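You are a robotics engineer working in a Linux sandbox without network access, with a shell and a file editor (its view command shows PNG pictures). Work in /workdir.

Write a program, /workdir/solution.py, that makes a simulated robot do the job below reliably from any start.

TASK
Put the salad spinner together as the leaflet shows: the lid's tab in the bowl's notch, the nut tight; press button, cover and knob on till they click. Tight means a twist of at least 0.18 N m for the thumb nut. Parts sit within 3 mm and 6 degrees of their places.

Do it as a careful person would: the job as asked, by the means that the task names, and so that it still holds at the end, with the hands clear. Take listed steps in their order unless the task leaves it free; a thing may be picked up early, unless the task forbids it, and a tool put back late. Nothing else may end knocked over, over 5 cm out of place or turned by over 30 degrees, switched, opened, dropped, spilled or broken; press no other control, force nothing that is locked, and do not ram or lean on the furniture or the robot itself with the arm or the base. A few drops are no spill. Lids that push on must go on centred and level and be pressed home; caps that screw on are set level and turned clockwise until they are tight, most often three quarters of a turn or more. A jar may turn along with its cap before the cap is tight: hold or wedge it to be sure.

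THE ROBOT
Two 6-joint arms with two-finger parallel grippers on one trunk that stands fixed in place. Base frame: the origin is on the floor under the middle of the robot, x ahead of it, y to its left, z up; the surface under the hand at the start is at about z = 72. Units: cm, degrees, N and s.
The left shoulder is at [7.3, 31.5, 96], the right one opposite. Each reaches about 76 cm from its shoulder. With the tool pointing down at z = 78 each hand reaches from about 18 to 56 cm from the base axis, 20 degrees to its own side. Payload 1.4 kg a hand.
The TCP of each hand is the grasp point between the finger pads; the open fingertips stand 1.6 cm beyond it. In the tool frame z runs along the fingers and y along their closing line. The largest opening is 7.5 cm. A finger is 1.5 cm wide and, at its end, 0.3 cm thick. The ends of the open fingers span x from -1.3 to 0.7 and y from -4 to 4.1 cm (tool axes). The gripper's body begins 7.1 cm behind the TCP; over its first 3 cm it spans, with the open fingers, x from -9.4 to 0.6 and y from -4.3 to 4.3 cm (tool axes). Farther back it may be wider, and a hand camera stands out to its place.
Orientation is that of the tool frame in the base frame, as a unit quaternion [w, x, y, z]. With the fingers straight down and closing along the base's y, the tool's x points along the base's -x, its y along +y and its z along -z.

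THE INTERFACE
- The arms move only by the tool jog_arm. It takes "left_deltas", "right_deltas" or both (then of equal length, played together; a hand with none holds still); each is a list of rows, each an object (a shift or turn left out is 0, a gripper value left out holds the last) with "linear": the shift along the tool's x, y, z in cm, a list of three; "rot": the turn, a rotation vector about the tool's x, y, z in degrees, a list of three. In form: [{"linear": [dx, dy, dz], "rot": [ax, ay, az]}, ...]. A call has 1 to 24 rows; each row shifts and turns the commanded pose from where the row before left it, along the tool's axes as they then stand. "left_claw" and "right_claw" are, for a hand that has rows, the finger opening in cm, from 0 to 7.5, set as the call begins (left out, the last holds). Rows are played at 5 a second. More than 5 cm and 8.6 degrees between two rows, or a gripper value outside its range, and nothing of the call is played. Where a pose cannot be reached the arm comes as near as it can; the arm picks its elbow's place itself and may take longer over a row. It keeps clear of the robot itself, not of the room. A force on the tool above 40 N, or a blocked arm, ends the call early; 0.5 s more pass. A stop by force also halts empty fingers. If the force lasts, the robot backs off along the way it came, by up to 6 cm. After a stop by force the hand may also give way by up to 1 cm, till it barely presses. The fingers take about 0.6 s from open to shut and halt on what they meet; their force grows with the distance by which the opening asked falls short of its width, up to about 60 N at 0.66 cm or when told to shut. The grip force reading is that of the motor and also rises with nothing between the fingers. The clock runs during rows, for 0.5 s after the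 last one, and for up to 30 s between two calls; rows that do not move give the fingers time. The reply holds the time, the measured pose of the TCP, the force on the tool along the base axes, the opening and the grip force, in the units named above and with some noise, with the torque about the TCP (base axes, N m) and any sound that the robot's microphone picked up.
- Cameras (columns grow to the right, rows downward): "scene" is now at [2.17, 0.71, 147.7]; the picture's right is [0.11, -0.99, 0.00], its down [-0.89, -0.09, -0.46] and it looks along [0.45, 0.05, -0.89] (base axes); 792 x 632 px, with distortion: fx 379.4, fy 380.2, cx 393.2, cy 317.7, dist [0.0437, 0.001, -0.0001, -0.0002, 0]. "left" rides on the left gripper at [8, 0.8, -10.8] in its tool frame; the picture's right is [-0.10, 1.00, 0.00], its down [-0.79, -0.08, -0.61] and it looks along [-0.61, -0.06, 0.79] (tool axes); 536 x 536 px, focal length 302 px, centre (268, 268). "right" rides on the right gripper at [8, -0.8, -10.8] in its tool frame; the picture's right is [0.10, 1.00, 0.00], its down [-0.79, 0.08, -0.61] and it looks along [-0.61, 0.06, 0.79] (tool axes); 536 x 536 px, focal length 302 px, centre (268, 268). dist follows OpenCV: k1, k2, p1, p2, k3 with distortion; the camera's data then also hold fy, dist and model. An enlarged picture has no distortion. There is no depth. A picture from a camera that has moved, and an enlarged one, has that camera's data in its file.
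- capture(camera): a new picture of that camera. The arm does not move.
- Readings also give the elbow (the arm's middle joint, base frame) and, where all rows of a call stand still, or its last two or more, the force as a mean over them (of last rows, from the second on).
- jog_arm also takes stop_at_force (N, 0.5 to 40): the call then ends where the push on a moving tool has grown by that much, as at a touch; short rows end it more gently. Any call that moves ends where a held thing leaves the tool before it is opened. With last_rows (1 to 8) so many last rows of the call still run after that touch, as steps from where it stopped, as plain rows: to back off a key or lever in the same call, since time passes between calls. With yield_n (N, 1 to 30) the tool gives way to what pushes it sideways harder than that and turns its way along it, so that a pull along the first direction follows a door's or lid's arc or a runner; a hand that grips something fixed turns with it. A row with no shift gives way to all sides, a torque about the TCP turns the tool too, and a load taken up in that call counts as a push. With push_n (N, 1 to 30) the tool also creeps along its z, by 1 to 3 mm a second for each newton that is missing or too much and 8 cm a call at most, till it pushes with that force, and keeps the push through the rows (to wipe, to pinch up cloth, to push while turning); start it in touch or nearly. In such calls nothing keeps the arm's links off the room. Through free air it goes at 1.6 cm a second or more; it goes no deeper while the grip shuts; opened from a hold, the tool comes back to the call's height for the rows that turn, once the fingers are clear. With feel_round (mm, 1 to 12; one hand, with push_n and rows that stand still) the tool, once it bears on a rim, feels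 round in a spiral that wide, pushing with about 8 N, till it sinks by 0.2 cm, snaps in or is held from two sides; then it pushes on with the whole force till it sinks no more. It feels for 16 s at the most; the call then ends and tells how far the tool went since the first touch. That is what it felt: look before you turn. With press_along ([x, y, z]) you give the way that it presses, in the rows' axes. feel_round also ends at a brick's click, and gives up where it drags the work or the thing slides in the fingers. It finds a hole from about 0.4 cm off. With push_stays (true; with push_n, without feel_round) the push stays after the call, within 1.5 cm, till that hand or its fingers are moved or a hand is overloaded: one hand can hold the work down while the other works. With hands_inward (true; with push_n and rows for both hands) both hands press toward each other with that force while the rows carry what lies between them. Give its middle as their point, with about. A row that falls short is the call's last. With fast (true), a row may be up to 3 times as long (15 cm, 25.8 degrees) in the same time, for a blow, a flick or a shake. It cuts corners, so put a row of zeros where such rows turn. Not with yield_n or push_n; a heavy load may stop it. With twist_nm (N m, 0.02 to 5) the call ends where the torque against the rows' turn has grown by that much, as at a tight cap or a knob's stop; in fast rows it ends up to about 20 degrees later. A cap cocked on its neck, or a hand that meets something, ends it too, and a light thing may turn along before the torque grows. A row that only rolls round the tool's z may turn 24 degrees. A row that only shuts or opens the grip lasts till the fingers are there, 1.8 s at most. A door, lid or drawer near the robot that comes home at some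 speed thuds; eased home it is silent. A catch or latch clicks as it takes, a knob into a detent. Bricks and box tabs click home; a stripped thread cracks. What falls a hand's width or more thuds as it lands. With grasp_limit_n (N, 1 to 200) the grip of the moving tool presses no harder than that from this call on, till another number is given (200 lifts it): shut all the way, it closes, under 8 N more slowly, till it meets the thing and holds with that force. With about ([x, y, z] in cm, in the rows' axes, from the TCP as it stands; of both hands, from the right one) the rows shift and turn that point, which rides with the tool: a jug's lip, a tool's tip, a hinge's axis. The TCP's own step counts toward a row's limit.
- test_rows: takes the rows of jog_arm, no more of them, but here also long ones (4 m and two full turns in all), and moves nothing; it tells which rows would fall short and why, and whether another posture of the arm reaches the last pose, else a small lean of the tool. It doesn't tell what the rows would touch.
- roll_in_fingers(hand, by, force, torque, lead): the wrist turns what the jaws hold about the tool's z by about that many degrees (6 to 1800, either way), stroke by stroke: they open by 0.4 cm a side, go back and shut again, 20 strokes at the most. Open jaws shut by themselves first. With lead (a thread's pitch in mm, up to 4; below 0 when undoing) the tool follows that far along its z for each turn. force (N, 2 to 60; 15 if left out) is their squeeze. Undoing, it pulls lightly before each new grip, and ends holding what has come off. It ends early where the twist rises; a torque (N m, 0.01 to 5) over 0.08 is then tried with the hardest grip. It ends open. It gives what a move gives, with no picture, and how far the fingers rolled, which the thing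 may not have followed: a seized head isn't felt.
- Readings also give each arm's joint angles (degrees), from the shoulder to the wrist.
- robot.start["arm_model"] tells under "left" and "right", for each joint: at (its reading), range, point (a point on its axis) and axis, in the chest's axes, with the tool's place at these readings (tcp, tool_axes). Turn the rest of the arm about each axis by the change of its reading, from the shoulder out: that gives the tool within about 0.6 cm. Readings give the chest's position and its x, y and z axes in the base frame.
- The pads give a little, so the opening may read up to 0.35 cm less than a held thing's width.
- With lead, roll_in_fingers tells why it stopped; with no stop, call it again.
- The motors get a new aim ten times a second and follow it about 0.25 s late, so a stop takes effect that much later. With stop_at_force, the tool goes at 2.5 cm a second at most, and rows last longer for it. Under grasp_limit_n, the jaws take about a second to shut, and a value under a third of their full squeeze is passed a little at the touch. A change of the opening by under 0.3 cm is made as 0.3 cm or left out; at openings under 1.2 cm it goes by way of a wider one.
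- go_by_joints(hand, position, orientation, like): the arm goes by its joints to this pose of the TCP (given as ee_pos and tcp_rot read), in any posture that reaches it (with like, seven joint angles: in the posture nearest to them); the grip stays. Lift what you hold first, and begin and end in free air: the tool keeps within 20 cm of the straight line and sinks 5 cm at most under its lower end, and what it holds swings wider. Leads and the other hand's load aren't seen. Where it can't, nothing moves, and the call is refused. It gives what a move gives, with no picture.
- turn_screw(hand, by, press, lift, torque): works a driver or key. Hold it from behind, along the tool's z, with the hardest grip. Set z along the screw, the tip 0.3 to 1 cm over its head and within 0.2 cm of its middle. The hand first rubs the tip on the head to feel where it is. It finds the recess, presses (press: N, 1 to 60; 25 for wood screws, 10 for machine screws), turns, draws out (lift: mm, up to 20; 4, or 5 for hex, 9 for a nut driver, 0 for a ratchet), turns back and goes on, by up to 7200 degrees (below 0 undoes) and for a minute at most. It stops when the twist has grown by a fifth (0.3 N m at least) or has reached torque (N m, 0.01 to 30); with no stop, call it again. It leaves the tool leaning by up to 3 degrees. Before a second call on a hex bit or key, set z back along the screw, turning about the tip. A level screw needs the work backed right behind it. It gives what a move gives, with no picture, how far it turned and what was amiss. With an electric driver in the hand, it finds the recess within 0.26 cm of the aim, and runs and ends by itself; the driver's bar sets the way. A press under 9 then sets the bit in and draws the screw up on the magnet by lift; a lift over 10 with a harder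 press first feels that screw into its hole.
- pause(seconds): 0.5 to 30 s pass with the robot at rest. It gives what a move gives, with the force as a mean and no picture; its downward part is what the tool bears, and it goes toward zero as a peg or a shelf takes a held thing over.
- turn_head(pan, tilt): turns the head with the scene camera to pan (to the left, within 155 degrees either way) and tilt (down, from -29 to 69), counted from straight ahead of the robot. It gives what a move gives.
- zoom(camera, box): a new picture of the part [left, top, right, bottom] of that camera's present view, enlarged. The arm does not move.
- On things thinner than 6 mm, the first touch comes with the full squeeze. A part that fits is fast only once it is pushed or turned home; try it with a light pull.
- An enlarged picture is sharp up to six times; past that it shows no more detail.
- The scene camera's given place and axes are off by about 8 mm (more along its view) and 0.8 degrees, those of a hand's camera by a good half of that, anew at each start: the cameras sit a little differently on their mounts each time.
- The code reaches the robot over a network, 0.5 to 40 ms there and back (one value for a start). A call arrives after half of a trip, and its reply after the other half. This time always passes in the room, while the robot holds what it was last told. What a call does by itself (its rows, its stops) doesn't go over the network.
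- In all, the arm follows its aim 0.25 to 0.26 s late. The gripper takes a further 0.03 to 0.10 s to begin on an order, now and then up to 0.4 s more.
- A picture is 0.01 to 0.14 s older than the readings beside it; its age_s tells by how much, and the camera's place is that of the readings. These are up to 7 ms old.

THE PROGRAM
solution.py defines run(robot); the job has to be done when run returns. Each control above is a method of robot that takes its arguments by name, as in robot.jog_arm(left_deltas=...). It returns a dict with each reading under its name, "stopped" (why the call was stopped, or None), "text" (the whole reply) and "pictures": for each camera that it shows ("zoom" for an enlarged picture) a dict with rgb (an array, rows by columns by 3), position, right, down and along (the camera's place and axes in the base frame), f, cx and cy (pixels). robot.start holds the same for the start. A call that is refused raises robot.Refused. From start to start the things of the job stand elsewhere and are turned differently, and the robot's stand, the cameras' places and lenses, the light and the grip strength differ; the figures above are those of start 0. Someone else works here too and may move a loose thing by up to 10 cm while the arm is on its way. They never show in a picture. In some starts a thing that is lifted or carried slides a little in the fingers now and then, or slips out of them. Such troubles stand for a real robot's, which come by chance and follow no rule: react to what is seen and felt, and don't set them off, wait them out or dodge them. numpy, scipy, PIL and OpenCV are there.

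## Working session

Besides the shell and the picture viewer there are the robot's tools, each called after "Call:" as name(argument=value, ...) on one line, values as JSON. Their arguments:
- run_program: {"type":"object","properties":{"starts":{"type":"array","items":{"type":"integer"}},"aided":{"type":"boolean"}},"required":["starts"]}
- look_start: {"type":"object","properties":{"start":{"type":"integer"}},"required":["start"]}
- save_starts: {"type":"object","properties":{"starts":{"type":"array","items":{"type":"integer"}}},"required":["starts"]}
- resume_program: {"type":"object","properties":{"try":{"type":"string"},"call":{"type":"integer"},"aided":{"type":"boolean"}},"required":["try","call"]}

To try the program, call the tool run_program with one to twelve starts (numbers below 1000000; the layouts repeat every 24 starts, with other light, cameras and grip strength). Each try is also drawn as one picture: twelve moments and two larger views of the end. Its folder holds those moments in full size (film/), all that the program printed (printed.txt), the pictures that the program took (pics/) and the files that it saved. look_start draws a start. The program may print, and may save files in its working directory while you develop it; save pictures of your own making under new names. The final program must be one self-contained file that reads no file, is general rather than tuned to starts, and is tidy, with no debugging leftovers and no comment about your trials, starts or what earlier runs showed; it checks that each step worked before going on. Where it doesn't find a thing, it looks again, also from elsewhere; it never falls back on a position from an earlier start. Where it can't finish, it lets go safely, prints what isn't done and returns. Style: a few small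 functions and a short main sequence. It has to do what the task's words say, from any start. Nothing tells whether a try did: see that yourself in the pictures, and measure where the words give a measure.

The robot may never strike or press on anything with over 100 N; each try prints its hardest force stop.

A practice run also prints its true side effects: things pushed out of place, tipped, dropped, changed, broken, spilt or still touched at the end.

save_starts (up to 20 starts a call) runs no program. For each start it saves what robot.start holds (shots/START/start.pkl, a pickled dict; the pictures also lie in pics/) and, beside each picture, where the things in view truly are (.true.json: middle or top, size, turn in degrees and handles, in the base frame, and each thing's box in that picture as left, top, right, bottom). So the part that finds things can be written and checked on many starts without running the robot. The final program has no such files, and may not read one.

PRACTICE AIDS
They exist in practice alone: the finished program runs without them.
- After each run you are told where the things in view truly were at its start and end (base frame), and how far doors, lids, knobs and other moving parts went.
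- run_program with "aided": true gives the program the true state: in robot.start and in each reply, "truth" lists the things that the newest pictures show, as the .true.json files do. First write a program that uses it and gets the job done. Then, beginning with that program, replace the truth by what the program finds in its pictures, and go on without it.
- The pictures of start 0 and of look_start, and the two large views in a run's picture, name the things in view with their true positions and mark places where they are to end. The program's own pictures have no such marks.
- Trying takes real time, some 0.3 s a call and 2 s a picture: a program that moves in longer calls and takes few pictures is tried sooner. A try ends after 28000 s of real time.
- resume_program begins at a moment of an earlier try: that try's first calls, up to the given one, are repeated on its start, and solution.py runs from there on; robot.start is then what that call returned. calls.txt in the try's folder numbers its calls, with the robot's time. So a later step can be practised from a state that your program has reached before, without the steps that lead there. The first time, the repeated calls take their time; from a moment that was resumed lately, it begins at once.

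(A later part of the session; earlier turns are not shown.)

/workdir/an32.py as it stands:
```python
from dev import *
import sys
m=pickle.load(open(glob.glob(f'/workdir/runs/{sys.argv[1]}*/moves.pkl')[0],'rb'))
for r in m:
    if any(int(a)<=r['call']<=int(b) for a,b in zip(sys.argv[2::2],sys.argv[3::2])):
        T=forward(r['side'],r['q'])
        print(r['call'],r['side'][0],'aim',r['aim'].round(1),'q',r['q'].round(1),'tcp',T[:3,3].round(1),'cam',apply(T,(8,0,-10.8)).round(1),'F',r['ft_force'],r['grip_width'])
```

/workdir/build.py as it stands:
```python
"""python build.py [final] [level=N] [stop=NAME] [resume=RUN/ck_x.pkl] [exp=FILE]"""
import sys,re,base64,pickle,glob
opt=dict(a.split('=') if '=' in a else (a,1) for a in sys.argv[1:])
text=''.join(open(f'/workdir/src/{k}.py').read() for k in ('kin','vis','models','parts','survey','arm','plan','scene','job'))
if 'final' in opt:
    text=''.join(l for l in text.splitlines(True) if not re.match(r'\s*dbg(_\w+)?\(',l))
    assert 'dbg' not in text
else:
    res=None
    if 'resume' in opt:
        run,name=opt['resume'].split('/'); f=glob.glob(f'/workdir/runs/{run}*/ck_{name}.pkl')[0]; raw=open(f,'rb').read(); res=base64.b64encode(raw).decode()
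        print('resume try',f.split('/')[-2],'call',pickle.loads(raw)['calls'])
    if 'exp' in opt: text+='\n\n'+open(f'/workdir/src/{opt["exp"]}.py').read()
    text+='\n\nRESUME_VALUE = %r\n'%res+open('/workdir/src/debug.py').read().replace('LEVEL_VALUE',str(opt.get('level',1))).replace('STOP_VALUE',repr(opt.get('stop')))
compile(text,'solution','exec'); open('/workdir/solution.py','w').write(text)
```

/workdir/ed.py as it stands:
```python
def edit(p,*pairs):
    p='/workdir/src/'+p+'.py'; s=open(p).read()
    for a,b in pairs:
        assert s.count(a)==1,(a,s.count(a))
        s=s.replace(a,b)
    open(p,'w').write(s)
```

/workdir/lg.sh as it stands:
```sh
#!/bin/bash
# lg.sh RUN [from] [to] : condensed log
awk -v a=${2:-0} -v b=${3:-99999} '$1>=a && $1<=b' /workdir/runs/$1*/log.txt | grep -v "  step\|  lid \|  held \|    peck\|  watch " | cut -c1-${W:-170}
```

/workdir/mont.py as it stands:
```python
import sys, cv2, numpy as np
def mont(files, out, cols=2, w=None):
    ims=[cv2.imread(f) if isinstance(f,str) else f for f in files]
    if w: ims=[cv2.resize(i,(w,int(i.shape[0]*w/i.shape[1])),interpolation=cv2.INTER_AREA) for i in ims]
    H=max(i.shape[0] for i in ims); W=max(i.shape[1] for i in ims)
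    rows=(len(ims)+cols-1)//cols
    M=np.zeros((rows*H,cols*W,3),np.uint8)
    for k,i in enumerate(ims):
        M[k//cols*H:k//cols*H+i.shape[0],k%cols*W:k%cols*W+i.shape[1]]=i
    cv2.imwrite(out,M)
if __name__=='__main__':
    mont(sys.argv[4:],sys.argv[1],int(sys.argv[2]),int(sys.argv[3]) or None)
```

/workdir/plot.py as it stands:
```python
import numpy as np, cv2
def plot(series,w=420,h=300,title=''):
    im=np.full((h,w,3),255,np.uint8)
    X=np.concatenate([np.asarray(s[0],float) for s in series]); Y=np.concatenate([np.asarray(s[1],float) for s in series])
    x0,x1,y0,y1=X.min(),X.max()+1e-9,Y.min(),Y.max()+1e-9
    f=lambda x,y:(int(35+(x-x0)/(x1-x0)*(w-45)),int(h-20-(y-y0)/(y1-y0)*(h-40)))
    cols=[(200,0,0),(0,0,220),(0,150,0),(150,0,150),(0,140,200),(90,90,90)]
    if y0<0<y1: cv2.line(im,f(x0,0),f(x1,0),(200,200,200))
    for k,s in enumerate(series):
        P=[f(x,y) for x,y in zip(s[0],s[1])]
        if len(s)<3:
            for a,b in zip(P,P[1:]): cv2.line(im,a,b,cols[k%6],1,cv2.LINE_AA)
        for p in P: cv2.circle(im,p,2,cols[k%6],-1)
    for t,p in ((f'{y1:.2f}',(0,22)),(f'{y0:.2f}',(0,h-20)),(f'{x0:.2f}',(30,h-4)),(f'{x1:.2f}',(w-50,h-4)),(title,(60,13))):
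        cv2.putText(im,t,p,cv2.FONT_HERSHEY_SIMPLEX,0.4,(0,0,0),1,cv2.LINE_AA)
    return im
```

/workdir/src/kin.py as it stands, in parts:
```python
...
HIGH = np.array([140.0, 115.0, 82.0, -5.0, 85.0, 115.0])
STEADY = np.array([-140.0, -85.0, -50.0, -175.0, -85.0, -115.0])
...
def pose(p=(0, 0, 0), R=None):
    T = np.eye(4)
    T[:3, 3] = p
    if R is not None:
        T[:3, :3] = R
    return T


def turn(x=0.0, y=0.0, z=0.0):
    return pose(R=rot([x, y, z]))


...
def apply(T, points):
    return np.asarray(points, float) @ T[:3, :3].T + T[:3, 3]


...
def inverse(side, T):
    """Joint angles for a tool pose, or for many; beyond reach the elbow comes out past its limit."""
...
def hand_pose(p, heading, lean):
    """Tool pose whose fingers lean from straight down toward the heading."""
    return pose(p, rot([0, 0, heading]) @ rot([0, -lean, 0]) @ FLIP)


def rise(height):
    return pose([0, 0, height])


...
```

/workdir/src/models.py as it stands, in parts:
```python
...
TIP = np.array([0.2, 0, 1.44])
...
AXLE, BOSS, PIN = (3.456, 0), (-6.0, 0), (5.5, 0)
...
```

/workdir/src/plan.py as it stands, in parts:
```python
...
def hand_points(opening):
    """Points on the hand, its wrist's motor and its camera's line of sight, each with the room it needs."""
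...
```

```bash
cd /workdir && W=220 ./lg.sh 058_start68 800 880 | head -60; python an32.py 058_start68 816 845; cat dev.py
```

```text
 800  866   align [ 0.02 -0.06  0.01 -0.65  0.11 -0.33]
 803  868   PECK nut 0.40 to [ 0.1  -0.02  0.2  -0.63  0.07 -0.57]
 808  872   down [ 0.18  0.   -0.06 -0.04  0.11 -0.59]
 808  872 == checkpoint down nut real 1200 cpu 181
 813  876   INSPECT nut 0.81 (59.40 -9.87 87.38 t0.5 y5.4) [0.19 0.07 0.34] yaw 0.13
 816  884 == checkpoint nut real 1209 cpu 183
 817  884   track lid 0.81 [-0.01  0.02 -0.    0.02 -0.06  0.22]
 817  884   crank 0.86 (59.15 -9.99 86.29 t14.0 y-97.7) [ 0.1   0.51 14.05]
 822  898   MISHAP nut the lid is out of sight
 827  910    REPLY jog_arm ['stopped in row 24 (left hand): the arm was blocked; the commanded pose is now the measured one']
 827  910   MISHAP clearing the left arm stopped in row 24 (left hand): the arm was blocked; the commanded pose is now the measured one
 830  912   track lid 0.82 [-0.    0.   -0.    0.17 -0.06  0.1 ]
 830  912   crank 0.86 (59.18 -10.00 86.26 t13.9 y-97.9) [ 0.09  0.47 13.89]
 835  927   MISHAP nut the lid is out of sight
 840  938    REPLY jog_arm ['stopped in row 24 (left hand): the arm was blocked; the commanded pose is now the measured one']
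 840  938   MISHAP clearing the left arm stopped in row 24 (left hand): the arm was blocked; the commanded pose is now the measured one
 843  941   track lid 0.81 [-0.   -0.   -0.    0.   -0.05 -0.09]
 843  941   crank 0.86 (59.15 -9.99 86.28 t14.2 y-97.6) [ 0.1   0.5  14.17]
 848  955   MISHAP nut the lid is out of sight
 853  967    REPLY jog_arm ['stopped in row 24 (left hand): the arm was blocked; the commanded pose is now the measured one']
 853  967   MISHAP clearing the left arm stopped in row 24 (left hand): the arm was blocked; the commanded pose is now the measured one
 856  970   track lid 0.81 [ 0.   -0.   -0.    0.01 -0.05 -0.01]
 856  970   crank 0.87 (59.15 -9.99 86.28 t14.1 y-97.6) [ 0.1   0.5  14.15]
 861  984   MISHAP nut the lid is out of sight
 869  996   track lid 0.81 [ 0.    0.   -0.    0.02 -0.06 -0.  ]
 869  996   crank 0.86 (59.15 -9.99 86.27 t14.0 y-97.7) [ 0.1   0.49 14.  ]
 874 1011   MISHAP nut the lid is out of sight
 879 1022    REPLY jog_arm ['stopped in row 24 (left hand): the arm was blocked; the commanded pose is now the measured one']
 879 1022   MISHAP clearing the left arm stopped in row 24 (left hand): the arm was blocked; the commanded pose is now the measured one
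816 r aim [-50.5  -0.9   1.   -9.1   0.9   0.9] q [-49.9   0.5  -0.   -9.9   0.2   0. ] tcp [ 23.  -50.1 103.8] cam [ 16.8 -42.8 113.1] F [2.2, -2.0, 1.5] 3.45
818 l aim [50.3 -0.8  0.9 -8.8 -0.9 -0.8] q [50.3 -0.9  0.9 -9.  -0.8 -0.9] tcp [ 22.4  49.5 103.9] cam [ 16.1  42.3 113.4] F [-0.4, -1.1, -1.1] 0.0
819 l aim [-16.9  73.7 -68.7 -18.4 -51.9 -59.7] q [ -8.   48.3 -41.2 -23.5 -46.  -53.1] tcp [54.5 13.6 95.1] cam [50.8 26.4 96.5] F [-5.2, -0.1, -0.6] 0.0
820 l aim [-16.9  73.7 -68.7 -18.4 -51.9 -59.7] q [-16.5  71.2 -65.2 -18.4 -52.1 -60.3] tcp [55.   4.2 87.3] cam [54.7 17.7 87.5] F [-4.4, 2.2, -0.8] 0.0
821 l aim [-17.1  77.6 -72.  -17.3 -51.8 -59.5] q [-16.7  75.6 -69.5 -17.5 -52.  -60. ] tcp [55.1  4.1 85.3] cam [54.8 17.5 85.7] F [-0.2, 0.6, 1.0] 0.0
823 l aim [-16.7  75.1 -70.  -17.7 -52.  -60. ] q [-16.6  77.9 -72.3 -17.2 -52.  -60. ] tcp [55.4  4.  84.4] cam [55.1 17.5 84.8] F [3.0, -1.1, -0.9] 0.0
824 l aim [-16.7  75.1 -70.  -17.7 -52.  -60. ] q [-16.6  76.9 -70.3 -17.4 -52.  -60.1] tcp [55.1  4.2 84.4] cam [54.8 17.6 84.8] F [3.0, -1.0, -1.5] 1.19
825 l aim [-16.6  72.6 -70.7 -16.1 -52.  -58.9] q [-16.6  74.3 -71.  -17.1 -52.  -59.7] tcp [55.6  4.  87.2] cam [55.2 17.4 87.4] F [-1.1, -0.3, 0.0] 1.19
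826 l aim [-16.6  76.6 -71.5 -15.2 -50.9 -58.3] q [-16.5  75.9 -71.  -14.8 -51.8 -59.3] tcp [54.6  4.4 85.6] cam [54.1 17.8 86.1] F [2.0, -0.5, 0.0] 1.19
827 l aim [48.8  0.4 -0.3 -9.4 -0.3 -0.6] q [ 29.6  17.2 -12.8 -11.4 -16.  -19.1] tcp [ 36.7  43.7 101.2] cam [ 26.4  44.2 109.9] F [-2.0, -1.0, -2.4] 1.19
828 l aim [48.7  0.5 -0.2 -9.5 -0.4 -0.8] q [ 48.    1.1  -0.8 -10.9  -1.6  -1.7] tcp [ 24.4  49.9 103.8] cam [ 17.4  43.  113. ] F [1.0, 0.5, 0.5] 1.19
829 l aim [50.3 -0.9  0.9 -9.3  0.9  0.8] q [ 50.    0.1   2.7 -10.4  -0.   -0.2] tcp [ 22.5  49.7 102.8] cam [ 16.4  42.5 112.4] F [0.1, 0.2, -2.5] 1.19
831 l aim [50.3 -0.9  0.9 -9.3  0.9  0.8] q [ 50.1  -0.1   2.1 -10.2   0.3   0.1] tcp [ 22.4  49.8 103.1] cam [ 16.4  42.5 112.7] F [0.1, -0.5, -2.2] 0.0
832 l aim [-16.9  73.7 -68.9 -18.8 -51.8 -59.5] q [ -8.   49.2 -42.7 -22.9 -46.  -53.5] tcp [54.8 13.6 95.1] cam [51.1 26.4 96.5] F [-6.5, 0.9, -0.6] 0.0
833 l aim [-16.9  73.7 -68.9 -18.8 -51.8 -59.5] q [-16.8  71.4 -64.9 -19.8 -51.9 -59.8] tcp [55.2  4.  87. ] cam [54.9 17.4 87.3] F [-3.5, 1.3, -0.4] 0.0
834 l aim [-17.1  77.6 -72.  -17.7 -51.7 -59.2] q [-16.9  75.8 -70.9 -16.9 -51.8 -59.6] tcp [55.2  3.9 85.7] cam [54.8 17.3 86.1] F [-0.7, 0.5, 0.8] 0.0
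836 l aim [-16.9  75.3 -71.6 -17.3 -51.8 -59.6] q [-16.9  77.2 -72.2 -18.4 -51.8 -59.5] tcp [55.8  3.7 85. ] cam [55.4 17.1 85.3] F [0.4, -0.2, -1.7] 0.0
837 l aim [-16.9  75.3 -71.6 -17.3 -51.8 -59.6] q [-16.8  76.2 -72.7 -17.8 -51.8 -59.5] tcp [55.9  3.7 86.2] cam [55.5 17.1 86.4] F [1.6, -0.3, -0.1] 1.19
838 l aim [-16.8  71.8 -72.  -16.9 -51.8 -58.2] q [-16.8  73.2 -72.2 -17.7 -51.9 -59.2] tcp [56.2  3.6 88.7] cam [55.7 17.1 88.8] F [0.0, 0.5, -1.2] 1.19
839 l aim [-16.8  72.7 -72.  -16.8 -51.9 -57.7] q [-16.7  74.2 -70.3 -16.3 -51.9 -58.5] tcp [55.   4.  86.9] cam [54.5 17.4 87.3] F [3.1, -0.7, -1.2] 1.19
840 l aim [48.8  0.3 -0.6 -9.8 -0.3 -0.6] q [ 31.7  15.6 -12.1 -12.1 -14.4 -16.7] tcp [ 35.9  45.  101.7] cam [ 25.6  44.5 110.4] F [-1.8, -0.7, -2.1] 1.19
841 l aim [48.6  0.5 -0.6 -9.8 -0.5 -0.8] q [ 48.4   1.1  -1.5 -11.3  -2.   -2. ] tcp [ 24.6  50.3 104.1] cam [ 17.5  43.3 113.1] F [0.8, 2.6, 1.5] 1.19
842 l aim [50.3 -1.   0.6 -9.6  0.9  0.8] q [ 50.    0.    2.2 -10.5  -0.2  -0.2] tcp [ 22.6  49.8 103. ] cam [ 16.5  42.6 112.6] F [-0.5, -0.6, -2.9] 1.19
844 l aim [50.3 -1.   0.6 -9.6  0.9  0.8] q [ 50.1  -0.    1.4 -10.2   0.3   0.1] tcp [ 22.6  50.  103.4] cam [ 16.5  42.6 112.8] F [-0.8, -0.6, -2.0] 0.0
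845 l aim [-16.9  73.7 -69.1 -18.7 -51.8 -59.6] q [ -7.9  48.9 -43.  -22.8 -45.8 -53.2] tcp [54.8 13.7 95.5] cam [51.1 26.5 96.9] F [-4.7, -0.7, -1.5] 0.0
import pickle,sys,glob,json,time,os
_src=lambda *n:exec(compile(''.join(open(f'/workdir/src/{k}.py').read() for k in n),'src','exec'),globals())
_src('kin','vis')
from mont import mont
from plot import plot
np.set_printoptions(precision=2,suppress=True,linewidth=200)
def draw(view,items,blockers=(),k=1.0,txt=None,flip=False,gain=1.0):
    im=cv2.resize(np.clip(view.rgb[:,:,::-1]*float(gain),0,255).astype(np.uint8),None,fx=k,fy=k,interpolation=cv2.INTER_CUBIC if k>1 else cv2.INTER_AREA)
    for n,(sh,T) in enumerate(items):
        P,_=outline(view,sh,T,[x for m,x in enumerate(items) if m!=n]+list(blockers),900)
        for u in (view.project(apply(T,P))[0]+0.5)*k-0.5: cv2.circle(im,(int(u[0]*16),int(u[1]*16)),10,[(255,0,0),(255,0,255),(255,255,0),(0,0,255)][n%4],-1,cv2.LINE_AA,4)
    if flip: im=im[::-1,::-1].copy()
    if txt: cv2.putText(im,txt,(3,14),0,0.45,(0,0,0),3); cv2.putText(im,txt,(3,14),0,0.45,(255,255,255),1)
    return im
def surveys(): return {int(f.split('start')[1].split('/')[0]):pickle.load(open(f,'rb')) for f in sorted(glob.glob('/workdir/runs/01[012]_start*/log.pkl'))}

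NAMES={'bowl':'spinner bowl','basket':'spinner basket','drive plate':'drive plate','lid':'spinner lid','bush':'bearing bush','small gear':'small gear','large gear':'large gear','button':'brake button','cover':'gear cover','crank':'crank arm','nut':'thumb nut','knob':'crank knob'}
ORI={'crank':(-2.6,0,-1.3),'lid':(0,0.2,-2.25),'drive plate':(0,0,-1.55)}
def true_poses(n,t):
    o=pose(ORI.get(n,(0,0,-t['size'][2]/2))); y=t.get('yaw',-90)
    if not t.get('tilt'): return [pose(t['centre'])@turn(z=y)@o]
    out=[]
    for a in range(0,360,15):
        R=turn(z=a)@turn(y=t['tilt']); b=np.arange(0,360,2.0)
        e=[abs(wrap(np.degrees(np.arctan2(*(R@turn(z=k))[1::-1,0]))-y)) for k in b]
        out.append(pose(t['centre'])@R@turn(z=b[np.argmin(e)])@o)
    return out
def load_run(run):
    """views of a run: dict call -> (View, record)"""
    d=glob.glob(f'/workdir/runs/{run}*')[0]; calls=[int(l.split()[0]) for l in open(d+'/calls.txt') if l.split()[-1]=='zoom']
    pics=sorted(glob.glob(d+'/pics/*_zoom.png'),key=lambda f:int(f.split('/')[-1].split('_')[0])); m=dict(zip(calls[::-1],pics[::-1]))
    recs={r['call']:r for r in pickle.load(open(d+'/views.pkl','rb'))}
    def get(call):
        r=recs[call]; return View(dict(rgb=cv2.imread(m[call])[:,:,::-1],f=r['f'],cx=r['centre'][0]+0.5,cy=r['centre'][1]+0.5),r['camera']),r
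    return recs,get
def state(run,name): return pickle.load(open(glob.glob(f'/workdir/runs/{run}*/ck_{name}.pkl')[0],'rb'))
def dp(T): return '(%.2f %.2f %.2f t%.1f y%.1f)' % (*T[:3, 3], tilt(T), yaw_of(T))
_src('models','parts','survey','arm','plan')
```

```bash
cd /workdir && cat > an60.py <<'E'
from dev import *
for cx,cy,yaw in ((55,8,-90),(55,-2,-90),(55,-7,-90),(55,-12,-90),(55,-12,-105),(56,-13,-100),(60,-7,-90),(59.9,-6.4,-100),(61,-7,-105)):
    lid=pose((cx,cy,82.3))@turn(z=yaw)
    print(cx,cy,yaw)
    nut=apply(lid,(*AXLE,5.9))
    path=inverse('right',np.array([hand_pose(nut,a,45)@pose(-TIP) for a in np.arange(90,-12,-0.5)]))
    ok=((path>STEADY+10)&(path<HIGH-10)).all(1); hs=np.arange(90,-12,-0.5)[ok]
    print('   right arc',hs.max(),hs.min())
    for h in (10,20,30,40,50,60):
        spot=lid@hand_pose((-7.2,-3.2,0),h,55)@pose(-TIP)
        L=apply(spot,hand_points(0)[:,:3]); 
        d=99
        for a in hs[::10].tolist()+[hs[-1]]:
            R=apply(hand_pose(nut,a,45)@pose(-TIP),hand_points(4.2)[:,:3])
            d=min(d,(np.linalg.norm(L[:,None]-R,axis=2)-hand_points(0)[:,3][:,None]-hand_points(4.2)[:,3]).min())
        print('  ',h,inverse('left',spot).round(0),inverse('left',rise(6)@spot).round(0),'gap %.1f'%d)
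E
python an60.py; grep -n "AXLE\|BOSS" src/models.py | head
```

```text
55 8 -90
   right arc 75.5 -5.0
   10 [ -4.  41.   2. -62. -53. -67.] [ -4.  36.  -4. -51. -53. -67.] gap 3.8
   20 [ -5.  36.  13. -80. -48. -51.] [ -5.  29.   8. -68. -48. -51.] gap 3.0
   30 [ -6.  32.  22. -94. -41. -38.] [ -6.  25.  17. -82. -41. -38.] gap 2.3
   40 [  -8.   29.   29. -105.  -33.  -27.] [ -8.  21.  24. -92. -33. -27.] gap 1.4
   50 [ -11.   27.   33. -112.  -24.  -18.] [-11.  18.  29. -99. -24. -18.] gap 0.3
   60 [ -14.   26.   36. -116.  -13.   -9.] [ -14.   17.   32. -103.  -13.   -9.] gap -0.7
55 -2 -90
   right arc 88.0 -11.5
   10 [-16.  42.   2. -77. -47. -49.] [-16.  37.  -3. -66. -47. -49.] gap 2.9
   20 [-18.  38.  11. -91. -40. -36.] [-18.  32.   6. -79. -40. -36.] gap 2.1
   30 [ -20.   35.   18. -101.  -32.  -26.] [-20.  28.  14. -89. -32. -26.] gap 1.3
   40 [ -22.   33.   23. -108.  -22.  -17.] [-22.  26.  18. -96. -22. -17.] gap 0.6
   50 [ -25.   32.   25. -112.  -12.   -9.] [ -25.   24.   21. -100.  -12.   -9.] gap -0.0
   60 [ -28.   32.   27. -113.   -2.   -1.] [ -28.   24.   23. -101.   -2.   -1.] gap -0.9
55 -7 -90
   right arc 89.5 -11.5
   10 [-22.  45.  -2. -80. -44. -42.] [-22.  40.  -7. -70. -44. -42.] gap 2.9
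   20 [-24.  41.   7. -93. -36. -31.] [-24.  35.   2. -82. -36. -31.] gap 2.1
   30 [ -26.   39.   13. -101.  -27.  -21.] [-26.  32.   8. -90. -27. -21.] gap 1.3
   40 [ -28.   37.   17. -107.  -18.  -13.] [-28.  30.  13. -95. -18. -13.] gap 0.6
   50 [ -31.   36.   19. -110.   -7.   -5.] [-31.  29.  15. -98.  -7.  -5.] gap -0.0
   60 [ -34.   36.   19. -110.    3.    2.] [-34.  28.  15. -99.   3.   2.] gap -0.9
55 -12 -90
   right arc 90.0 -11.5
   10 [-28.  49.  -8. -82. -40. -37.] [-28.  44. -14. -71. -40. -37.] gap 2.9
   20 [-29.  45.  -0. -92. -32. -26.] [-29.  39.  -5. -82. -32. -26.] gap 2.1
   30 [ -31.   43.    5. -100.  -23.  -17.] [-31.  36.   1. -89. -23. -17.] gap 1.3
   40 [ -34.   41.    9. -104.  -13.   -9.] [-34.  35.   5. -93. -13.  -9.] gap 0.6
   50 [ -36.   41.   10. -106.   -3.   -2.] [-36.  34.   6. -95.  -3.  -2.] gap -0.0
   60 [ -39.   41.   10. -105.    7.    5.] [-39.  34.   6. -95.   7.   5.] gap -0.9
55 -12 -105
   right arc 90.0 -11.5
   10 [-24.  64. -39. -50. -51. -59.] [-24.  62. -49. -38. -51. -59.] gap 4.9
   20 [-25.  55. -21. -70. -45. -44.] [-25.  51. -27. -59. -45. -44.] gap 4.2
   30 [-27.  50. -10. -84. -38. -33.] [-27.  45. -15. -73. -38. -33.] gap 3.4
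   40 [-29.  47.  -2. -93. -29. -23.] [-29.  41.  -7. -83. -29. -23.] gap 2.5
   50 [ -31.   45.    3. -100.  -20.  -14.] [-31.  38.  -2. -89. -20. -14.] gap 1.2
   60 [ -33.   43.    5. -103.  -10.   -7.] [-33.  37.   1. -93. -10.  -7.] gap -0.0
56 -13 -100
   right arc 88.5 -11.5
   10 [-26.  61. -33. -60. -48. -50.] [-26.  58. -41. -49. -48. -50.] gap 4.4
   20 [-27.  54. -18. -76. -41. -37.] [-27.  49. -24. -66. -41. -37.] gap 3.6
   30 [-29.  50.  -9. -88. -33. -27.] [-29.  44. -14. -78. -33. -27.] gap 2.8
   40 [-31.  47.  -3. -96. -24. -18.] [-31.  41.  -7. -85. -24. -18.] gap 1.8
   50 [ -33.   45.    1. -100.  -14.  -10.] [-33.  39.  -3. -90. -14. -10.] gap 0.7
   60 [ -35.   45.    3. -103.   -4.   -3.] [-35.  38.  -1. -92.  -4.  -3.] gap -0.5
60 -7 -90
   right arc 71.5 -11.5
   10 [-20.  56. -22. -69. -45. -45.] [-20.  51. -28. -59. -45. -45.] gap 2.9
   20 [-21.  50. -11. -83. -38. -33.] [-21.  45. -16. -73. -38. -33.] gap 2.1
   30 [-23.  47.  -3. -93. -29. -23.] [-23.  41.  -8. -82. -29. -23.] gap 1.3
   40 [-25.  45.   2. -99. -20. -15.] [-25.  39.  -2. -89. -20. -15.] gap 0.6
   50 [ -28.   44.    5. -103.  -10.   -7.] [-28.  37.   1. -92. -10.  -7.] gap -0.0
   60 [ -30.   43.    6. -104.    0.    0.] [-30.  37.   2. -93.   0.   0.] gap -0.9
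59.9 -6.4 -100
   right arc 74.0 -11.5
   10 [-18.  68. -49. -43. -51. -61.] [-18.  69. -65. -28. -51. -61.] gap 4.4
   20 [-19.  58. -27. -65. -46. -46.] [-19.  54. -34. -55. -46. -46.] gap 3.6
   30 [-20.  52. -14. -80. -39. -34.] [-20.  47. -20. -70. -39. -34.] gap 2.8
   40 [-22.  48.  -6. -91. -31. -24.] [-22.  43. -11. -80. -31. -24.] gap 1.8
   50 [-24.  46.  -0. -98. -21. -16.] [-24.  40.  -5. -87. -21. -16.] gap 0.7
   60 [ -26.   45.    3. -102.  -11.   -8.] [-26.  38.  -1. -91. -11.  -8.] gap -0.5
61 -7 -105
   right arc 71.0 -11.5
   10 [-17.  82. -76. -23. -53. -69.] [-17.  76. -76. -16. -53. -69.] gap 4.9
   20 [-18.  69. -50. -48. -49. -54.] [-18.  71. -67. -33. -49. -54.] gap 4.2
   30 [-19.  60. -29. -69. -43. -40.] [-19.  56. -36. -58. -43. -40.] gap 3.4
   40 [-21.  54. -18. -82. -35. -29.] [-21.  49. -23. -72. -35. -29.] gap 2.5
   50 [-22.  51. -10. -91. -26. -20.] [-22.  45. -15. -81. -26. -20.] gap 1.2
   60 [-25.  49.  -5. -97. -17. -12.] [-25.  43.  -9. -87. -17. -12.] gap -0.0
40:AXLE, BOSS, PIN = (3.456, 0), (-6.0, 0), (5.5, 0)
55:        lathe((9.7, -0.4), (9.7, 0), n=72), prism(circle(1.22), -0.2, 0), lathe((0.9, 0), (0.9, 0.85), at=AXLE),
56:        lathe((0.38, 0.85), (0.38, 5.38), (0.29, 5.48), at=AXLE, n=24),
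57:        lathe((1.5, 0), (1.5, 1.4), at=BOSS), mouth(circle(1.2), 1.4, BOSS),
```

```bash
cd /workdir && W=220 ./lg.sh 058_start116 590 760 | head -120
```

```text
 591  656   PECK large gear 4.63 to [-0.14 -0.    3.82 -0.15 -1.55 -0.55]
 594  658   align [-0.14 -0.03  0.5  -0.24  0.3  -0.22]
 596  659   align [-0.06 -0.05 -0.16 -0.31  0.99 -0.09]
 600  661   PECK large gear 1.10 to [-0.18 -0.04  0.05 -0.26  0.98 -0.1 ]
 605  664   down [-0.01 -0.04  0.04 -0.3   0.75 -0.18]
 605  664 == checkpoint down large gear real 956 cpu 149
 610  670   INSPECT large gear 0.76 (60.34 -9.43 83.19 t0.4 y-8.7) [0.04 0.05 0.42] yaw -0.21
 613  680 == checkpoint large gear real 975 cpu 152
 614  680   track lid 0.80 [-0.02  0.01  0.    0.16 -0.02 -0.01]
 615  680   refind button 0.96 (50.42 32.24 72.39 t0.3 y1.2)
 615  680   swivel False 2.61 1.53 (60.80 -5.96 82.28 t0.0 y-104.4)
 615  680   plan button left home cost 2.40 q [   2.28   38.21   39.77 -122.54   -2.22   -0.87] [-28.94  57.59 -29.3  -72.46   3.15   3.44] grip [-0.87  0.    2.84]
 619  690   sight button 0.81 (50.55 32.30 71.86 t0.8 y-2.7) [ 0.15  0.07 -0.54  0.59  0.94 -0.  ]
 623  694   sight button 0.83 (50.84 32.23 72.02 t0.8 y-3.8) [ 0.28 -0.07  0.16  0.06 -0.14 -0.  ]
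 627  697   sight button 0.81 (50.94 32.26 72.07 t0.7 y4.3) [ 0.1   0.03  0.05 -0.15  0.01  0.  ]
 628  698   at grip [ 0.01 -0.01  0.02  0.61  0.96  0.32]
 630  702   gripped 2.59 want 2.80 [-0.08 -0.04 -0.03  0.55  1.22  0.25]
 633  703 == checkpoint held button real 1001 cpu 157
 639  713   align [-0.1  -0.13  0.07  0.41 -0.1   0.3 ]
 641  714   align [-0.05  0.12 -0.07  0.61 -0.1   1.19]
 647  718   PECK button 1.38 to [ 0.05  0.1   0.52  0.69 -0.42  1.26]
 652  721   down [ 0.19  0.03  0.08  0.58 -0.61  1.27]
 652  721 == checkpoint down button real 1025 cpu 160
 653  722   press 3 [-0.4, -0.2, 5.0] [-0.01, -0.01, 0.02] dq [-0.   -0.15  0.4   0.08  0.1  -0.2 ]
 654  723   press 6 [-0.1, 0.5, 9.1] [-0.01, -0.02, -0.05] dq [ 0.06 -0.29  0.66  0.16  0.09 -0.3 ]
 655  724   press 9 [-0.7, 1.3, 12.1] [-0.1, -0.07, -0.04] dq [-0.03 -0.26  0.7   0.39  0.19 -0.4 ]
 656  724   press 12 [-3.5, 2.4, 15.5] [-0.13, -0.17, -0.11] dq [-0.01 -0.25  0.78  0.67  0.2  -0.5 ]
 657  725   press 15 [-3.7, 2.3, 19.0] [-0.16, -0.13, -0.06] dq [ 0.03 -0.29  0.87  0.87  0.28 -0.59]
 658  726   press 18 [-7.7, 3.9, 22.6] [-0.28, -0.31, -0.11] dq [ 0.02 -0.11  1.05  1.16  0.41 -0.7 ]
 659  727    REPLY go_by_joints ['stopped (left hand): the arm was blocked (hand on something outside); the commanded pose is now the measured one']
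 659  727   MISHAP button the left arm stopped (left hand): the arm was blocked (hand on something outside); the commanded pose is now the measured one
 671  742   laid (51.49 32.23 72.12 t1.9 y1.4) lowest 72.10
 679  752   track lid 0.81 [ 0.02  0.12  0.    0.   -0.01 -0.13]
 680  752   refind button 0.95 (51.12 32.22 72.22 t0.3 y-1.3)
 680  752   swivel False 2.58 1.53 (60.82 -5.83 82.28 t0.0 y-104.4)
 680  752   plan button left home cost 2.76 q [  -5.6    40.04   32.9  -111.88   24.18   23.51] [-28.79  57.49 -29.12 -72.57   2.93   3.25] grip [-0.75 -0.43  2.84]
 684  761   sight button 0.82 (50.94 32.18 71.84 t1.3 y-3.2) [-0.06  0.04 -0.57  0.89  1.25  0.  ]
 688  766   sight button 0.82 (51.32 32.07 72.09 t1.0 y2.3) [ 0.39 -0.11  0.25 -0.03 -0.36 -0.  ]
 692  769   sight button 0.80 (51.40 32.11 72.00 t1.3 y-9.7) [ 0.08  0.04 -0.08 -0.44  0.59  0.01]
 694  772   at grip [-0.02 -0.01 -0.01 -0.29  1.27  0.76]
 696  775   gripped 2.60 want 2.80 [-0.03 -0.04 -0.04 -0.29  1.27  0.83]
 699  776 == checkpoint held button real 1081 cpu 166
 705  786   align [-0.12 -0.11  0.12  0.41 -0.27 -0.36]
 711  790   PECK button 1.38 to [ 0.06 -0.04  0.53  0.49 -0.57 -0.23]
 716  793   down [ 0.17  0.    0.23  0.54 -0.99 -0.15]
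 716  793 == checkpoint down button real 1103 cpu 168
 717  794   press 3 [-0.9, -0.2, 5.5] [-0.04, -0.02, -0.02] dq [ 0.03 -0.21  0.47 -0.02  0.01 -0.2 ]
 718  795   press 6 [-0.3, 0.6, 7.5] [-0.05, -0.02, -0.01] dq [ 0.02 -0.22  0.54  0.14  0.1  -0.3 ]
 719  796   press 9 [-2.3, 2.5, 11.5] [-0.05, -0.07, -0.04] dq [-0.01 -0.22  0.59  0.4   0.2  -0.4 ]
 720  796   press 12 [-4.6, 1.9, 15.4] [-0.14, -0.22, -0.05] dq [ 0.02 -0.21  0.61  0.81  0.21 -0.5 ]
 721  797   press 15 [-2.0, 1.1, 19.4] [-0.1, -0.22, -0.08] dq [ 0.02 -0.34  1.    0.81  0.31 -0.6 ]
 722  798   press 18 [-5.1, 2.7, 22.6] [-0.22, -0.31, -0.15] dq [ 0.03 -0.22  1.    1.3   0.41 -0.7 ]
 723  799    REPLY go_by_joints ['stopped (left hand): the arm was blocked (hand on something outside); the commanded pose is now the measured one']
 723  799   MISHAP button the left arm stopped (left hand): the arm was blocked (hand on something outside); the commanded pose is now the measured one
 734  813   laid (51.81 32.16 72.23 t1.2 y-1.2) lowest 72.22
 741  823   track lid 0.81 [ 0.01 -0.09  0.    0.16 -0.03  0.17]
 742  823   refind button 0.95 (51.48 32.14 72.26 t0.2 y1.5)
 742  823   swivel False 2.62 1.54 (60.83 -5.92 82.28 t0.0 y-104.4)
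 742  823   plan button left home cost 2.86 q [   9.93   40.78   30.64 -109.08  -29.69  -27.33] [-28.91  57.6  -29.32 -72.45   3.15   3.44] grip [-0.75  0.43  2.84]
 746  832   sight button 0.84 (51.65 32.01 72.03 t0.3 y-0.3) [ 0.27 -0.08 -0.37  0.03  0.42  0.  ]
 750  836   sight button 0.83 (51.84 31.94 72.07 t0.3 y-1.7) [ 0.19 -0.07  0.04 -0.01 -0.    0.  ]
 754  839   sight button 0.80 (51.91 32.03 72.14 t0.3 y2.7) [ 0.07  0.08  0.08 -0.   -0.03 -0.  ]
 755  840   at grip [-0.05  0.03 -0.07  0.49  0.93  0.59]
 757  844   gripped 2.59 want 2.80 [-0.09  0.04 -0.04  0.43  1.05  0.67]
 760  845 == checkpoint held button real 1149 cpu 173
```

```bash
cd /workdir && W=220 ./lg.sh 058_start116 760 800 | head -40; awk '$1>=633 && $1<=652' runs/058_start116/log.txt | cut -c1-200; grep -h "press\|down \[" runs/058_start*/log.txt | awk '{print}' | grep -B1 -A8 "xx" | head; for r in runs/058_start*; do echo $r; grep -A12 "checkpoint down button" $r/log.txt | grep -v "step" | grep "press\|INSPECT\|MISHAP" | cut -c1-70 | tail -3; grep -B1 "checkpoint down button" $r/log.txt | grep "down \[" ; done
```

```text
 760  845 == checkpoint held button real 1149 cpu 173
 766  855   align [-0.12 -0.06  0.01  0.32 -0.07  0.01]
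 771  859   PECK button 1.38 to [-0.02 -0.02  0.64  0.58 -0.41 -0.11]
 776  862   down [ 0.15  0.    0.09  0.67 -0.76 -0.13]
 776  862 == checkpoint down button real 1169 cpu 176
 777  863   press 3 [-2.2, 0.3, 4.5] [-0.01, -0.04, 0.0] dq [ 0.03 -0.07  0.26  0.09  0.11 -0.2 ]
 778  864   press 6 [0.4, 0.0, 7.0] [-0.03, -0.01, 0.01] dq [ 0.02 -0.23  0.6   0.11  0.11 -0.3 ]
 779  865   press 9 [0.2, 0.4, 12.1] [-0.07, -0.07, -0.02] dq [ 0.02 -0.24  0.69  0.3   0.2  -0.4 ]
 780  866   press 12 [-0.8, 1.3, 15.7] [-0.14, -0.11, -0.01] dq [ 0.01 -0.24  0.73  0.65  0.2  -0.5 ]
 781  866   press 15 [-4.9, 3.1, 20.1] [-0.22, -0.22, -0.07] dq [-0.   -0.22  0.78  0.79  0.3  -0.5 ]
 782  867    REPLY go_by_joints ['heard: snap']
 782  867   press 18 [-5.2, 4.6, 22.1] [-0.29, -0.17, -0.1] dq [ 0.03 -0.06  0.99  1.11  0.41 -0.5 ]
 785  870    REPLY jog_arm ['heard: pop']
 788  872   INSPECT button 0.61 (61.70 -0.01 82.39 t0.2 y11.4) [0.04 0.08 0.16] yaw 0.46
 791  882 == checkpoint button real 1189 cpu 178
 792  882   track lid 0.81 [ 0.1  -0.06  0.    0.03 -0.02 -0.77]
 793  882   refind cover 0.93 (42.69 -12.10 72.09 t0.1 y-77.6)
 793  882   swivel False 2.53 1.58 (60.93 -5.98 82.28 t0.0 y-104.4)
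 794  882   plan cover right to (36.00 0.50 72.80 t0.0 y-135.0) cost 7.12 q [ 37.09  49.     0.94 -48.34  -9.48  65.22] [ 46.57  66.76 -35.42 -23.96  -0.13  -1.26] grip [-0.45  0.    2.88]
 799  895   sight cover 0.92 (42.26 -12.15 71.78 t0.2 y-78.2) [-0.27 -0.1  -0.62  0.08  0.17 -0.55]
 633  703   held 0.88 [ 0.04  0.03  0.1  -0.18 -0.06 -0.  ] opening 2.59
 633  703 == checkpoint held button real 1001 cpu 157
 636  710   lid 0.77 [ 0.    0.02 -0.49  0.36  0.09 -1.14]
 637  712       step [ 0.    0.86  0.   -0.95 -0.25 -0.89] went [ 0.01  0.94 -0.23 -0.94 -0.5  -0.7 ] lag [-0.02  1.39  0.16 -1.63 -0.64 -0.98]
 638  713       step [ 0.    0.73  0.   -0.23  0.68 -0.33] went [ 0.02  0.7  -0.06 -0.36  0.51 -0.3 ] lag [-0.02  1.47 -0.01 -1.49  1.07 -0.92]
 639  713   lid 0.79 [ 0.18  0.01  0.24  0.02 -0.14  0.01]
 639  713   held 0.84 [ 0.01 -0.   -0.    0.07  0.06  0.  ] opening 2.59
 639  713   align [-0.1  -0.13  0.07  0.41 -0.1   0.3 ]
 640  714       step [ 0.    0.    0.   -0.16  0.55  0.54] went [-0.02 -0.    0.13 -0.47  0.8   0.5 ] lag [ 0.02 -0.45 -0.2  -1.32  0.65  0.85]
 641  714   lid 0.78 [ 0.06 -0.1   0.23 -0.29 -0.21  0.03]
 641  714   held 0.83 [ 0.   -0.   -0.   -0.02  0.08 -0.  ] opening 2.59
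 641  714   align [-0.05  0.12 -0.07  0.61 -0.1   1.19]
 642  715       peck 0.22 lag [ 0.    1.72 -0.03 -0.27 -0.19 -0.03]
 643  716       peck 0.49 lag [ 0.02  1.72  0.05 -0.28 -0.19 -0.03]
 644  716       peck 0.47 lag [ 0.1   2.01  0.08 -0.25 -0.19 -0.03]
 645  717       peck 0.67 lag [ 0.08  1.82  0.27 -1.03 -0.1  -0.03]
 646  718       peck 1.16 lag [ 0.06  1.8  -0.01 -0.81 -0.1  -0.03]
 647  718   lid 0.82 [-0.08  0.03 -0.03  0.07  0.12 -0.04]
 647  718   held 0.81 [-0.    0.   -0.    0.03  0.06  0.  ] opening 2.59
 647  718   PECK button 1.38 to [ 0.05  0.1   0.52  0.69 -0.42  1.26]
 648  719       step [ 0.    0.67  0.   -0.42  0.    0.  ] went [-0.01  0.46  0.01 -0.58 -0.1   0.1 ] lag [ 0.01  1.68 -0.08 -1.32  0.11 -0.13]
 649  720       step [ 0.    0.29  0.   -0.18  0.    0.  ] went [-0.02  0.11 -0.13 -0.03 -0.01  0.  ] lag [ 0.02  1.67  0.06 -1.63  0.01 -0.03]
 650  720       step [ 0.    0.27  0.   -0.18  0.    0.  ] went [ 0.01  0.14 -0.16  0.03  0.   -0.  ] lag [-0.01  1.63  0.09 -1.68  0.   -0.03]
 651  721       step [ 0.    0.22  0.   -0.14  0.    0.  ] went [ 0.    0.04 -0.   -0.08  0.   -0.  ] lag [-0.    1.68 -0.07 -1.53  0.   -0.03]
 652  721   lid 0.80 [ 0.06 -0.03  0.01 -0.08  0.02 -0.04]
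 652  721   held 0.80 [-0.    0.   -0.   -0.05  0.02 -0.  ] opening 2.59
 652  721   down [ 0.19  0.03  0.08  0.58 -0.61  1.27]
 652  721 == checkpoint down button real 1025 cpu 160
runs/058_start100
 474  541   press 6 [0.8, -0.2, 9.5] [-0.01, -0.04, 0.0] dq [ 0.06  0.
 475  542   press 9 [0.1, -0.1, 12.0] [-0.14, -0.05, 0.02] dq [ 0.02  
 481  547   INSPECT button 0.78 (55.79 -1.02 82.25 t0.7 y-45.2) [0.12 
 472  540   down [ 0.07  0.01  0.07  0.31  0.44 -1.07]
runs/058_start101
 613  606   press 9 [1.3, -0.7, 10.0] [-0.04, -0.02, 0.01] dq [-0.01  
 614  607   press 12 [-0.1, 0.4, 14.2] [0.1, 0.07, 0.03] dq [-0.08  0.
 620  612   INSPECT button 0.89 (55.60 9.22 82.29 t0.1 y-44.5) [0.04 0
 610  604   down [ 0.1  -0.    0.09 -0.39 -1.5   0.84]
runs/058_start105
 448  490   press 9 [-0.9, 0.7, 10.8] [-0.03, -0.07, 0.01] dq [ 0.01  
 449  491   press 12 [1.5, -0.3, 14.7] [-0.07, 0.05, 0.0] dq [0.05 0.2
 455  495   INSPECT button 0.87 (53.13 13.86 82.30 t0.5 y-13.9) [0.02 
 445  488   down [ 0.08 -0.01  0.06 -0.27  0.1   0.35]
runs/058_start107
 446  526   press 9 [-0.1, -0.3, 10.5] [-0.03, -0.02, 0.03] dq [-0.11 
 447  527   press 12 [-2.3, 1.6, 13.3] [0.06, -0.06, 0.01] dq [-0.01  
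 453  532   INSPECT button 0.90 (55.69 3.73 82.26 t0.3 y-43.9) [0.11 0
 443  524   down [ 0.08  0.02  0.08 -0.45 -0.19 -0.29]
runs/058_start108
 553  673   press 9 [-1.4, 0.6, 9.9] [0.02, 0.01, 0.0] dq [ 0.01  0.29
 554  674   press 12 [0.5, 0.5, 13.9] [-0.01, -0.05, -0.01] dq [ 0.01 
 560  679   INSPECT button 0.91 (55.99 13.60 82.24 t0.2 y-30.9) [0.03 
 550  671   down [ 0.07  0.    0.08  0.05  0.61 -0.6 ]
runs/058_start109
 417  469   press 6 [-0.6, 0.2, 8.8] [0.03, -0.09, 0.0] dq [ 0.03  0.1
 418  470   press 9 [0.3, -0.7, 13.3] [0.0, -0.1, -0.04] dq [ 0.04  0.
 424  475   INSPECT button 0.92 (54.85 3.98 82.24 t0.1 y-19.5) [0.11 0
 415  468   down [ 0.08 -0.03  0.08 -0.78  0.54 -0.42]
runs/058_start112
 428  478   press 9 [0.2, 0.6, 9.5] [-0.05, 0.02, -0.04] dq [ 0.01  0.
 429  479   press 12 [0.2, 0.4, 14.4] [0.08, 0.08, 0.01] dq [ 0.04  0.
 435  483   INSPECT button 0.92 (54.44 8.68 82.26 t0.1 y-59.9) [0.03 0
 425  475   down [ 0.07 -0.02  0.07 -0.5  -0.56  0.07]
runs/058_start115
 504  563   press 6 [-0.7, 0.4, 7.4] [-0.05, -0.03, 0.0] dq [-0.04  0.
 505  564   press 9 [-0.2, -0.3, 11.0] [-0.03, -0.06, -0.03] dq [-0.03
 511  568   INSPECT button 0.68 (56.13 -0.51 82.37 t1.5 y-43.1) [0.04 
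 502  561   down [ 0.13 -0.02  0.08 -0.67 -0.68 -1.34]
runs/058_start116
 781  866   press 15 [-4.9, 3.1, 20.1] [-0.22, -0.22, -0.07] dq [-0.  
 782  867   press 18 [-5.2, 4.6, 22.1] [-0.29, -0.17, -0.1] dq [ 0.03 
 788  872   INSPECT button 0.61 (61.70 -0.01 82.39 t0.2 y11.4) [0.04 0
 652  721   down [ 0.19  0.03  0.08  0.58 -0.61  1.27]
 716  793   down [ 0.17  0.    0.23  0.54 -0.99 -0.15]
 776  862   down [ 0.15  0.    0.09  0.67 -0.76 -0.13]
runs/058_start121
 423  480   press 6 [-0.3, -0.2, 6.8] [-0.03, 0.0, -0.01] dq [ 0.06  0
 424  480   press 9 [1.7, -1.2, 13.4] [0.06, 0.04, 0.01] dq [-0.01  0.
 430  485   INSPECT button 0.87 (54.01 9.37 82.23 t0.2 y-58.6) [0.03 0
 421  478   down [ 0.06 -0.01  0.06 -0.56 -0.87  0.3 ]
runs/058_start43
 495  576   press 9 [-0.2, 0.0, 10.9] [-0.06, -0.1, -0.03] dq [-0.09  
 496  577   press 12 [-0.9, 0.5, 13.4] [0.0, -0.1, 0.0] dq [-0.06  0.1
 502  582   INSPECT button 0.65 (56.04 -1.70 82.27 t0.6 y-41.6) [0.03 
 492  574   down [ 0.1  -0.04  0.09 -0.44 -0.69  0.17]
runs/058_start68
 461  513   press 9 [-1.9, -0.3, 12.5] [0.01, -0.13, -0.02] dq [-0.03 
 462  514   press 12 [-2.3, 2.0, 15.5] [0.08, -0.07, -0.1] dq [-0.04 -
 468  519   INSPECT button 0.63 (61.04 -0.75 82.41 t0.5 y-26.0) [0.1  
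 458  511   down [0.05 0.01 0.08 0.07 0.01 0.8 ]
```

```bash
cd /workdir && python show.py 058_start116 633-660 4 400 && sed -n 36,81p src/models.py
```

```text
6
    """The mouth of a hole in a top face at this height, or at height 0 in the underside."""
    return prism(outline, *((z - 0.2, z) if z else (0, 0.2)), at=at)


AXLE, BOSS, PIN = (3.456, 0), (-6.0, 0), (5.5, 0)
SHAFT = [lathe((0.77, 0), (0.77, 2.45), (0.62, 2.6)), prism(oblong(0.79, 0.79), 2.6, 4.0)]
SHAPES = {
    'bowl': Shape(
        lathe((8.03, 0), (8.03, 0.37), (9.49, 9.93), (7.6, 1.8), (7.1, 0.9), (6.2, 0.45), (0.01, 0.4), n=72),
        lathe((1.4, 0.55), (1.4, 1.05)), lathe((0.5, 1.05), (0.5, 2.35), (0.1, 2.75), n=24),
        np.array([[[-0.9, y, 8.85], [0, y, 7.1], [0.9, y, 8.85]] for y in (-9.57, -9.6)])),
    'basket': Shape(
        lathe((7.06, 0), (8.25, 6.52), (8.45, 6.52), (8.45, 7.39), (7.99, 7.39), (7.99, 6.52), (6.7, 1.8), (6.3, 0.9),
              (5.5, 0.3), (0.01, 0.1), n=72),
        lathe((1.3, 0.3), (1.3, 1.08)), mouth(circle(0.56), 1.08)),
    'drive plate': Shape(
        lathe((8.45, -0.3), (8.45, 0), n=72), *SHAFT,
        *[apply(turn(z=45 * k), prism(oblong(6.58, 0.16), 0, 0.13, at=(4.49, 0))) for k in range(8)]),
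    'lid': Shape(
        lathe((9.7, -0.4), (9.7, 0), n=72), prism(circle(1.22), -0.2, 0), lathe((0.9, 0), (0.9, 0.85), at=AXLE),
        lathe((0.38, 0.85), (0.38, 5.38), (0.29, 5.48), at=AXLE, n=24),
        lathe((1.5, 0), (1.5, 1.4), at=BOSS), mouth(circle(1.2), 1.4, BOSS),
        *[prism(oblong(2.36, 0.2), 0, 0.32, at=(x, y)) for x in (-0.4, 4.23) for y in (-3.11, 3.11)],
        prism(oblong(2.0, 1.15), -0.8, 0, at=(0, -9.5))),
    'bush': Shape(
        lathe((1.03, 0), (1.15, 0.12), (1.15, 0.6)), lathe((1.6, 0.6), (1.6, 1.4)),
        mouth(circle(0.853), 1.4), mouth(circle(0.853), 0)),
    'small gear': Shape(
        prism(cog(12, [(0.88, 0.155), (1.12, 0.125), (1.323, 0.054)]), 0, 0.9), lathe((0.88, 0.9), (0.88, 1.7)),
        mouth(oblong(0.886, 0.886), 1.7), mouth(oblong(0.886, 0.886), 0)),
    'large gear': Shape(
        prism(cog(24, [(1.997, 0.154), (2.25, 0.124), (2.443, 0.053)], 7.5), 0, 0.9), lathe((1.02, 0.9), (1.02, 2.6)),
        prism(oblong(1.4, 1.4), 2.6, 3.5), mouth(circle(0.443, 24), 3.5), mouth(circle(0.443, 24), 0)),
    'button': Shape(
        lathe((0.85, 0), (1.0, 0.15), (1.0, 1.42)), lathe((1.4, 1.42), (1.4, 2.31), (0.7, 2.48), (0.01, 2.5))),
    'cover': Shape(
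        loft((oblong(8.7, 5.8, 1.13), 0), (oblong(8.7, 5.8, 1.13), 2.9), (oblong(8.1, 5.2, 0.83), 3.2)),
        mouth(circle(1.12), 3.2, (1.41, 0)), mouth(oblong(8.2, 5.3, 0.88), 0)),
    'crank': Shape(
        prism(crank_outline(), 0, 0.9), mouth(oblong(1.5, 1.5), 0.9), mouth(oblong(1.5, 1.5), 0),
        lathe((0.4, 0.9), (0.4, 2.48), (0.28, 2.6), at=PIN, n=24)),
    'nut': Shape(
        lathe((1.31, 0), (1.31, 1.2), (1.11, 1.5)), mouth(circle(0.45, 24), 0)),
    'knob': Shape(
        lathe((1.09, 0), (1.09, 1.8), (1.245, 2.6), (1.095, 3.1), (0.57, 3.3)), mouth(circle(0.55, 24), 0)),
}
```

```bash
cd /workdir && python - <<'E'
from ed import edit
edit('job',("""    spot = scene.lid.pose @ hand_pose((-7.2, -3.2, 0), 10, 55) @ pose(-TIP)
""","""    spot = hand_pose(apply(scene.lid.pose, (-7.2, -3.2, 0)), -75, 55) @ pose(-TIP)
"""))
E
python build.py level=2 resume=058_start68/nut
```

```text
resume try 058_start68 call 816
```

Call:
resume_program(try="058_start68", call=816)

```text
start 68: the program ran to its end; ended at 1523 s after 407 calls; force stops 0; side effects: none; picture: runs/059_start68/film.png
truly, at the start (base frame, cm): spinner basket middle [62.9, -29.5, 76.5], turned -93.0 degrees; drive plate middle [71.1, -52.3, 75.2], turned 148.0 degrees; spinner lid middle [64.4, 18.3, 76.0], turned -80.0 degrees; bearing bush middle [45.3, 6.4, 72.7], turned -85.0 degrees; small gear middle [49.2, 15.2, 73.6], turned -80.0 degrees; large gear middle [43.0, 20.1, 74.2], turned 89.0 degrees; crank arm middle [42.2, -39.1, 73.9], turned -121.0 degrees; brake button middle [49.8, 31.4, 74.0], turned 135.0 degrees; gear cover middle [42.0, -12.7, 73.6], turned -78.0 degrees; thumb nut middle [41.9, -52.2, 73.2], turned 113.0 degrees; crank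 knob middle [55.0, 35.3, 74.0], turned 162.0 degrees; spinner bowl middle [60.0, -7.0, 76.9], turned -90.0 degrees
truly, at the end (base frame, cm): spinner basket middle [59.9, -6.8, 76.6], turned -80.0 degrees; spinner lid middle [59.6, -6.7, 84.4], turned -104.0 degrees; small gear middle [59.8, -6.8, 83.9], turned -112.0 degrees; large gear middle [59.0, -10.1, 84.8], turned 81.0 degrees; crank arm middle [58.8, -12.7, 87.0], turned -95.0 degrees; brake button middle [61.2, -0.9, 83.6], turned 105.0 degrees; gear cover middle [59.3, -8.7, 83.8], turned -103.0 degrees; thumb nut middle [59.0, -10.1, 87.3], turned 98.0 degrees; crank knob middle [58.5, -15.6, 88.3], turned 111.0 degrees
real time 1364 s, cpu 53 s, calls 1223
```

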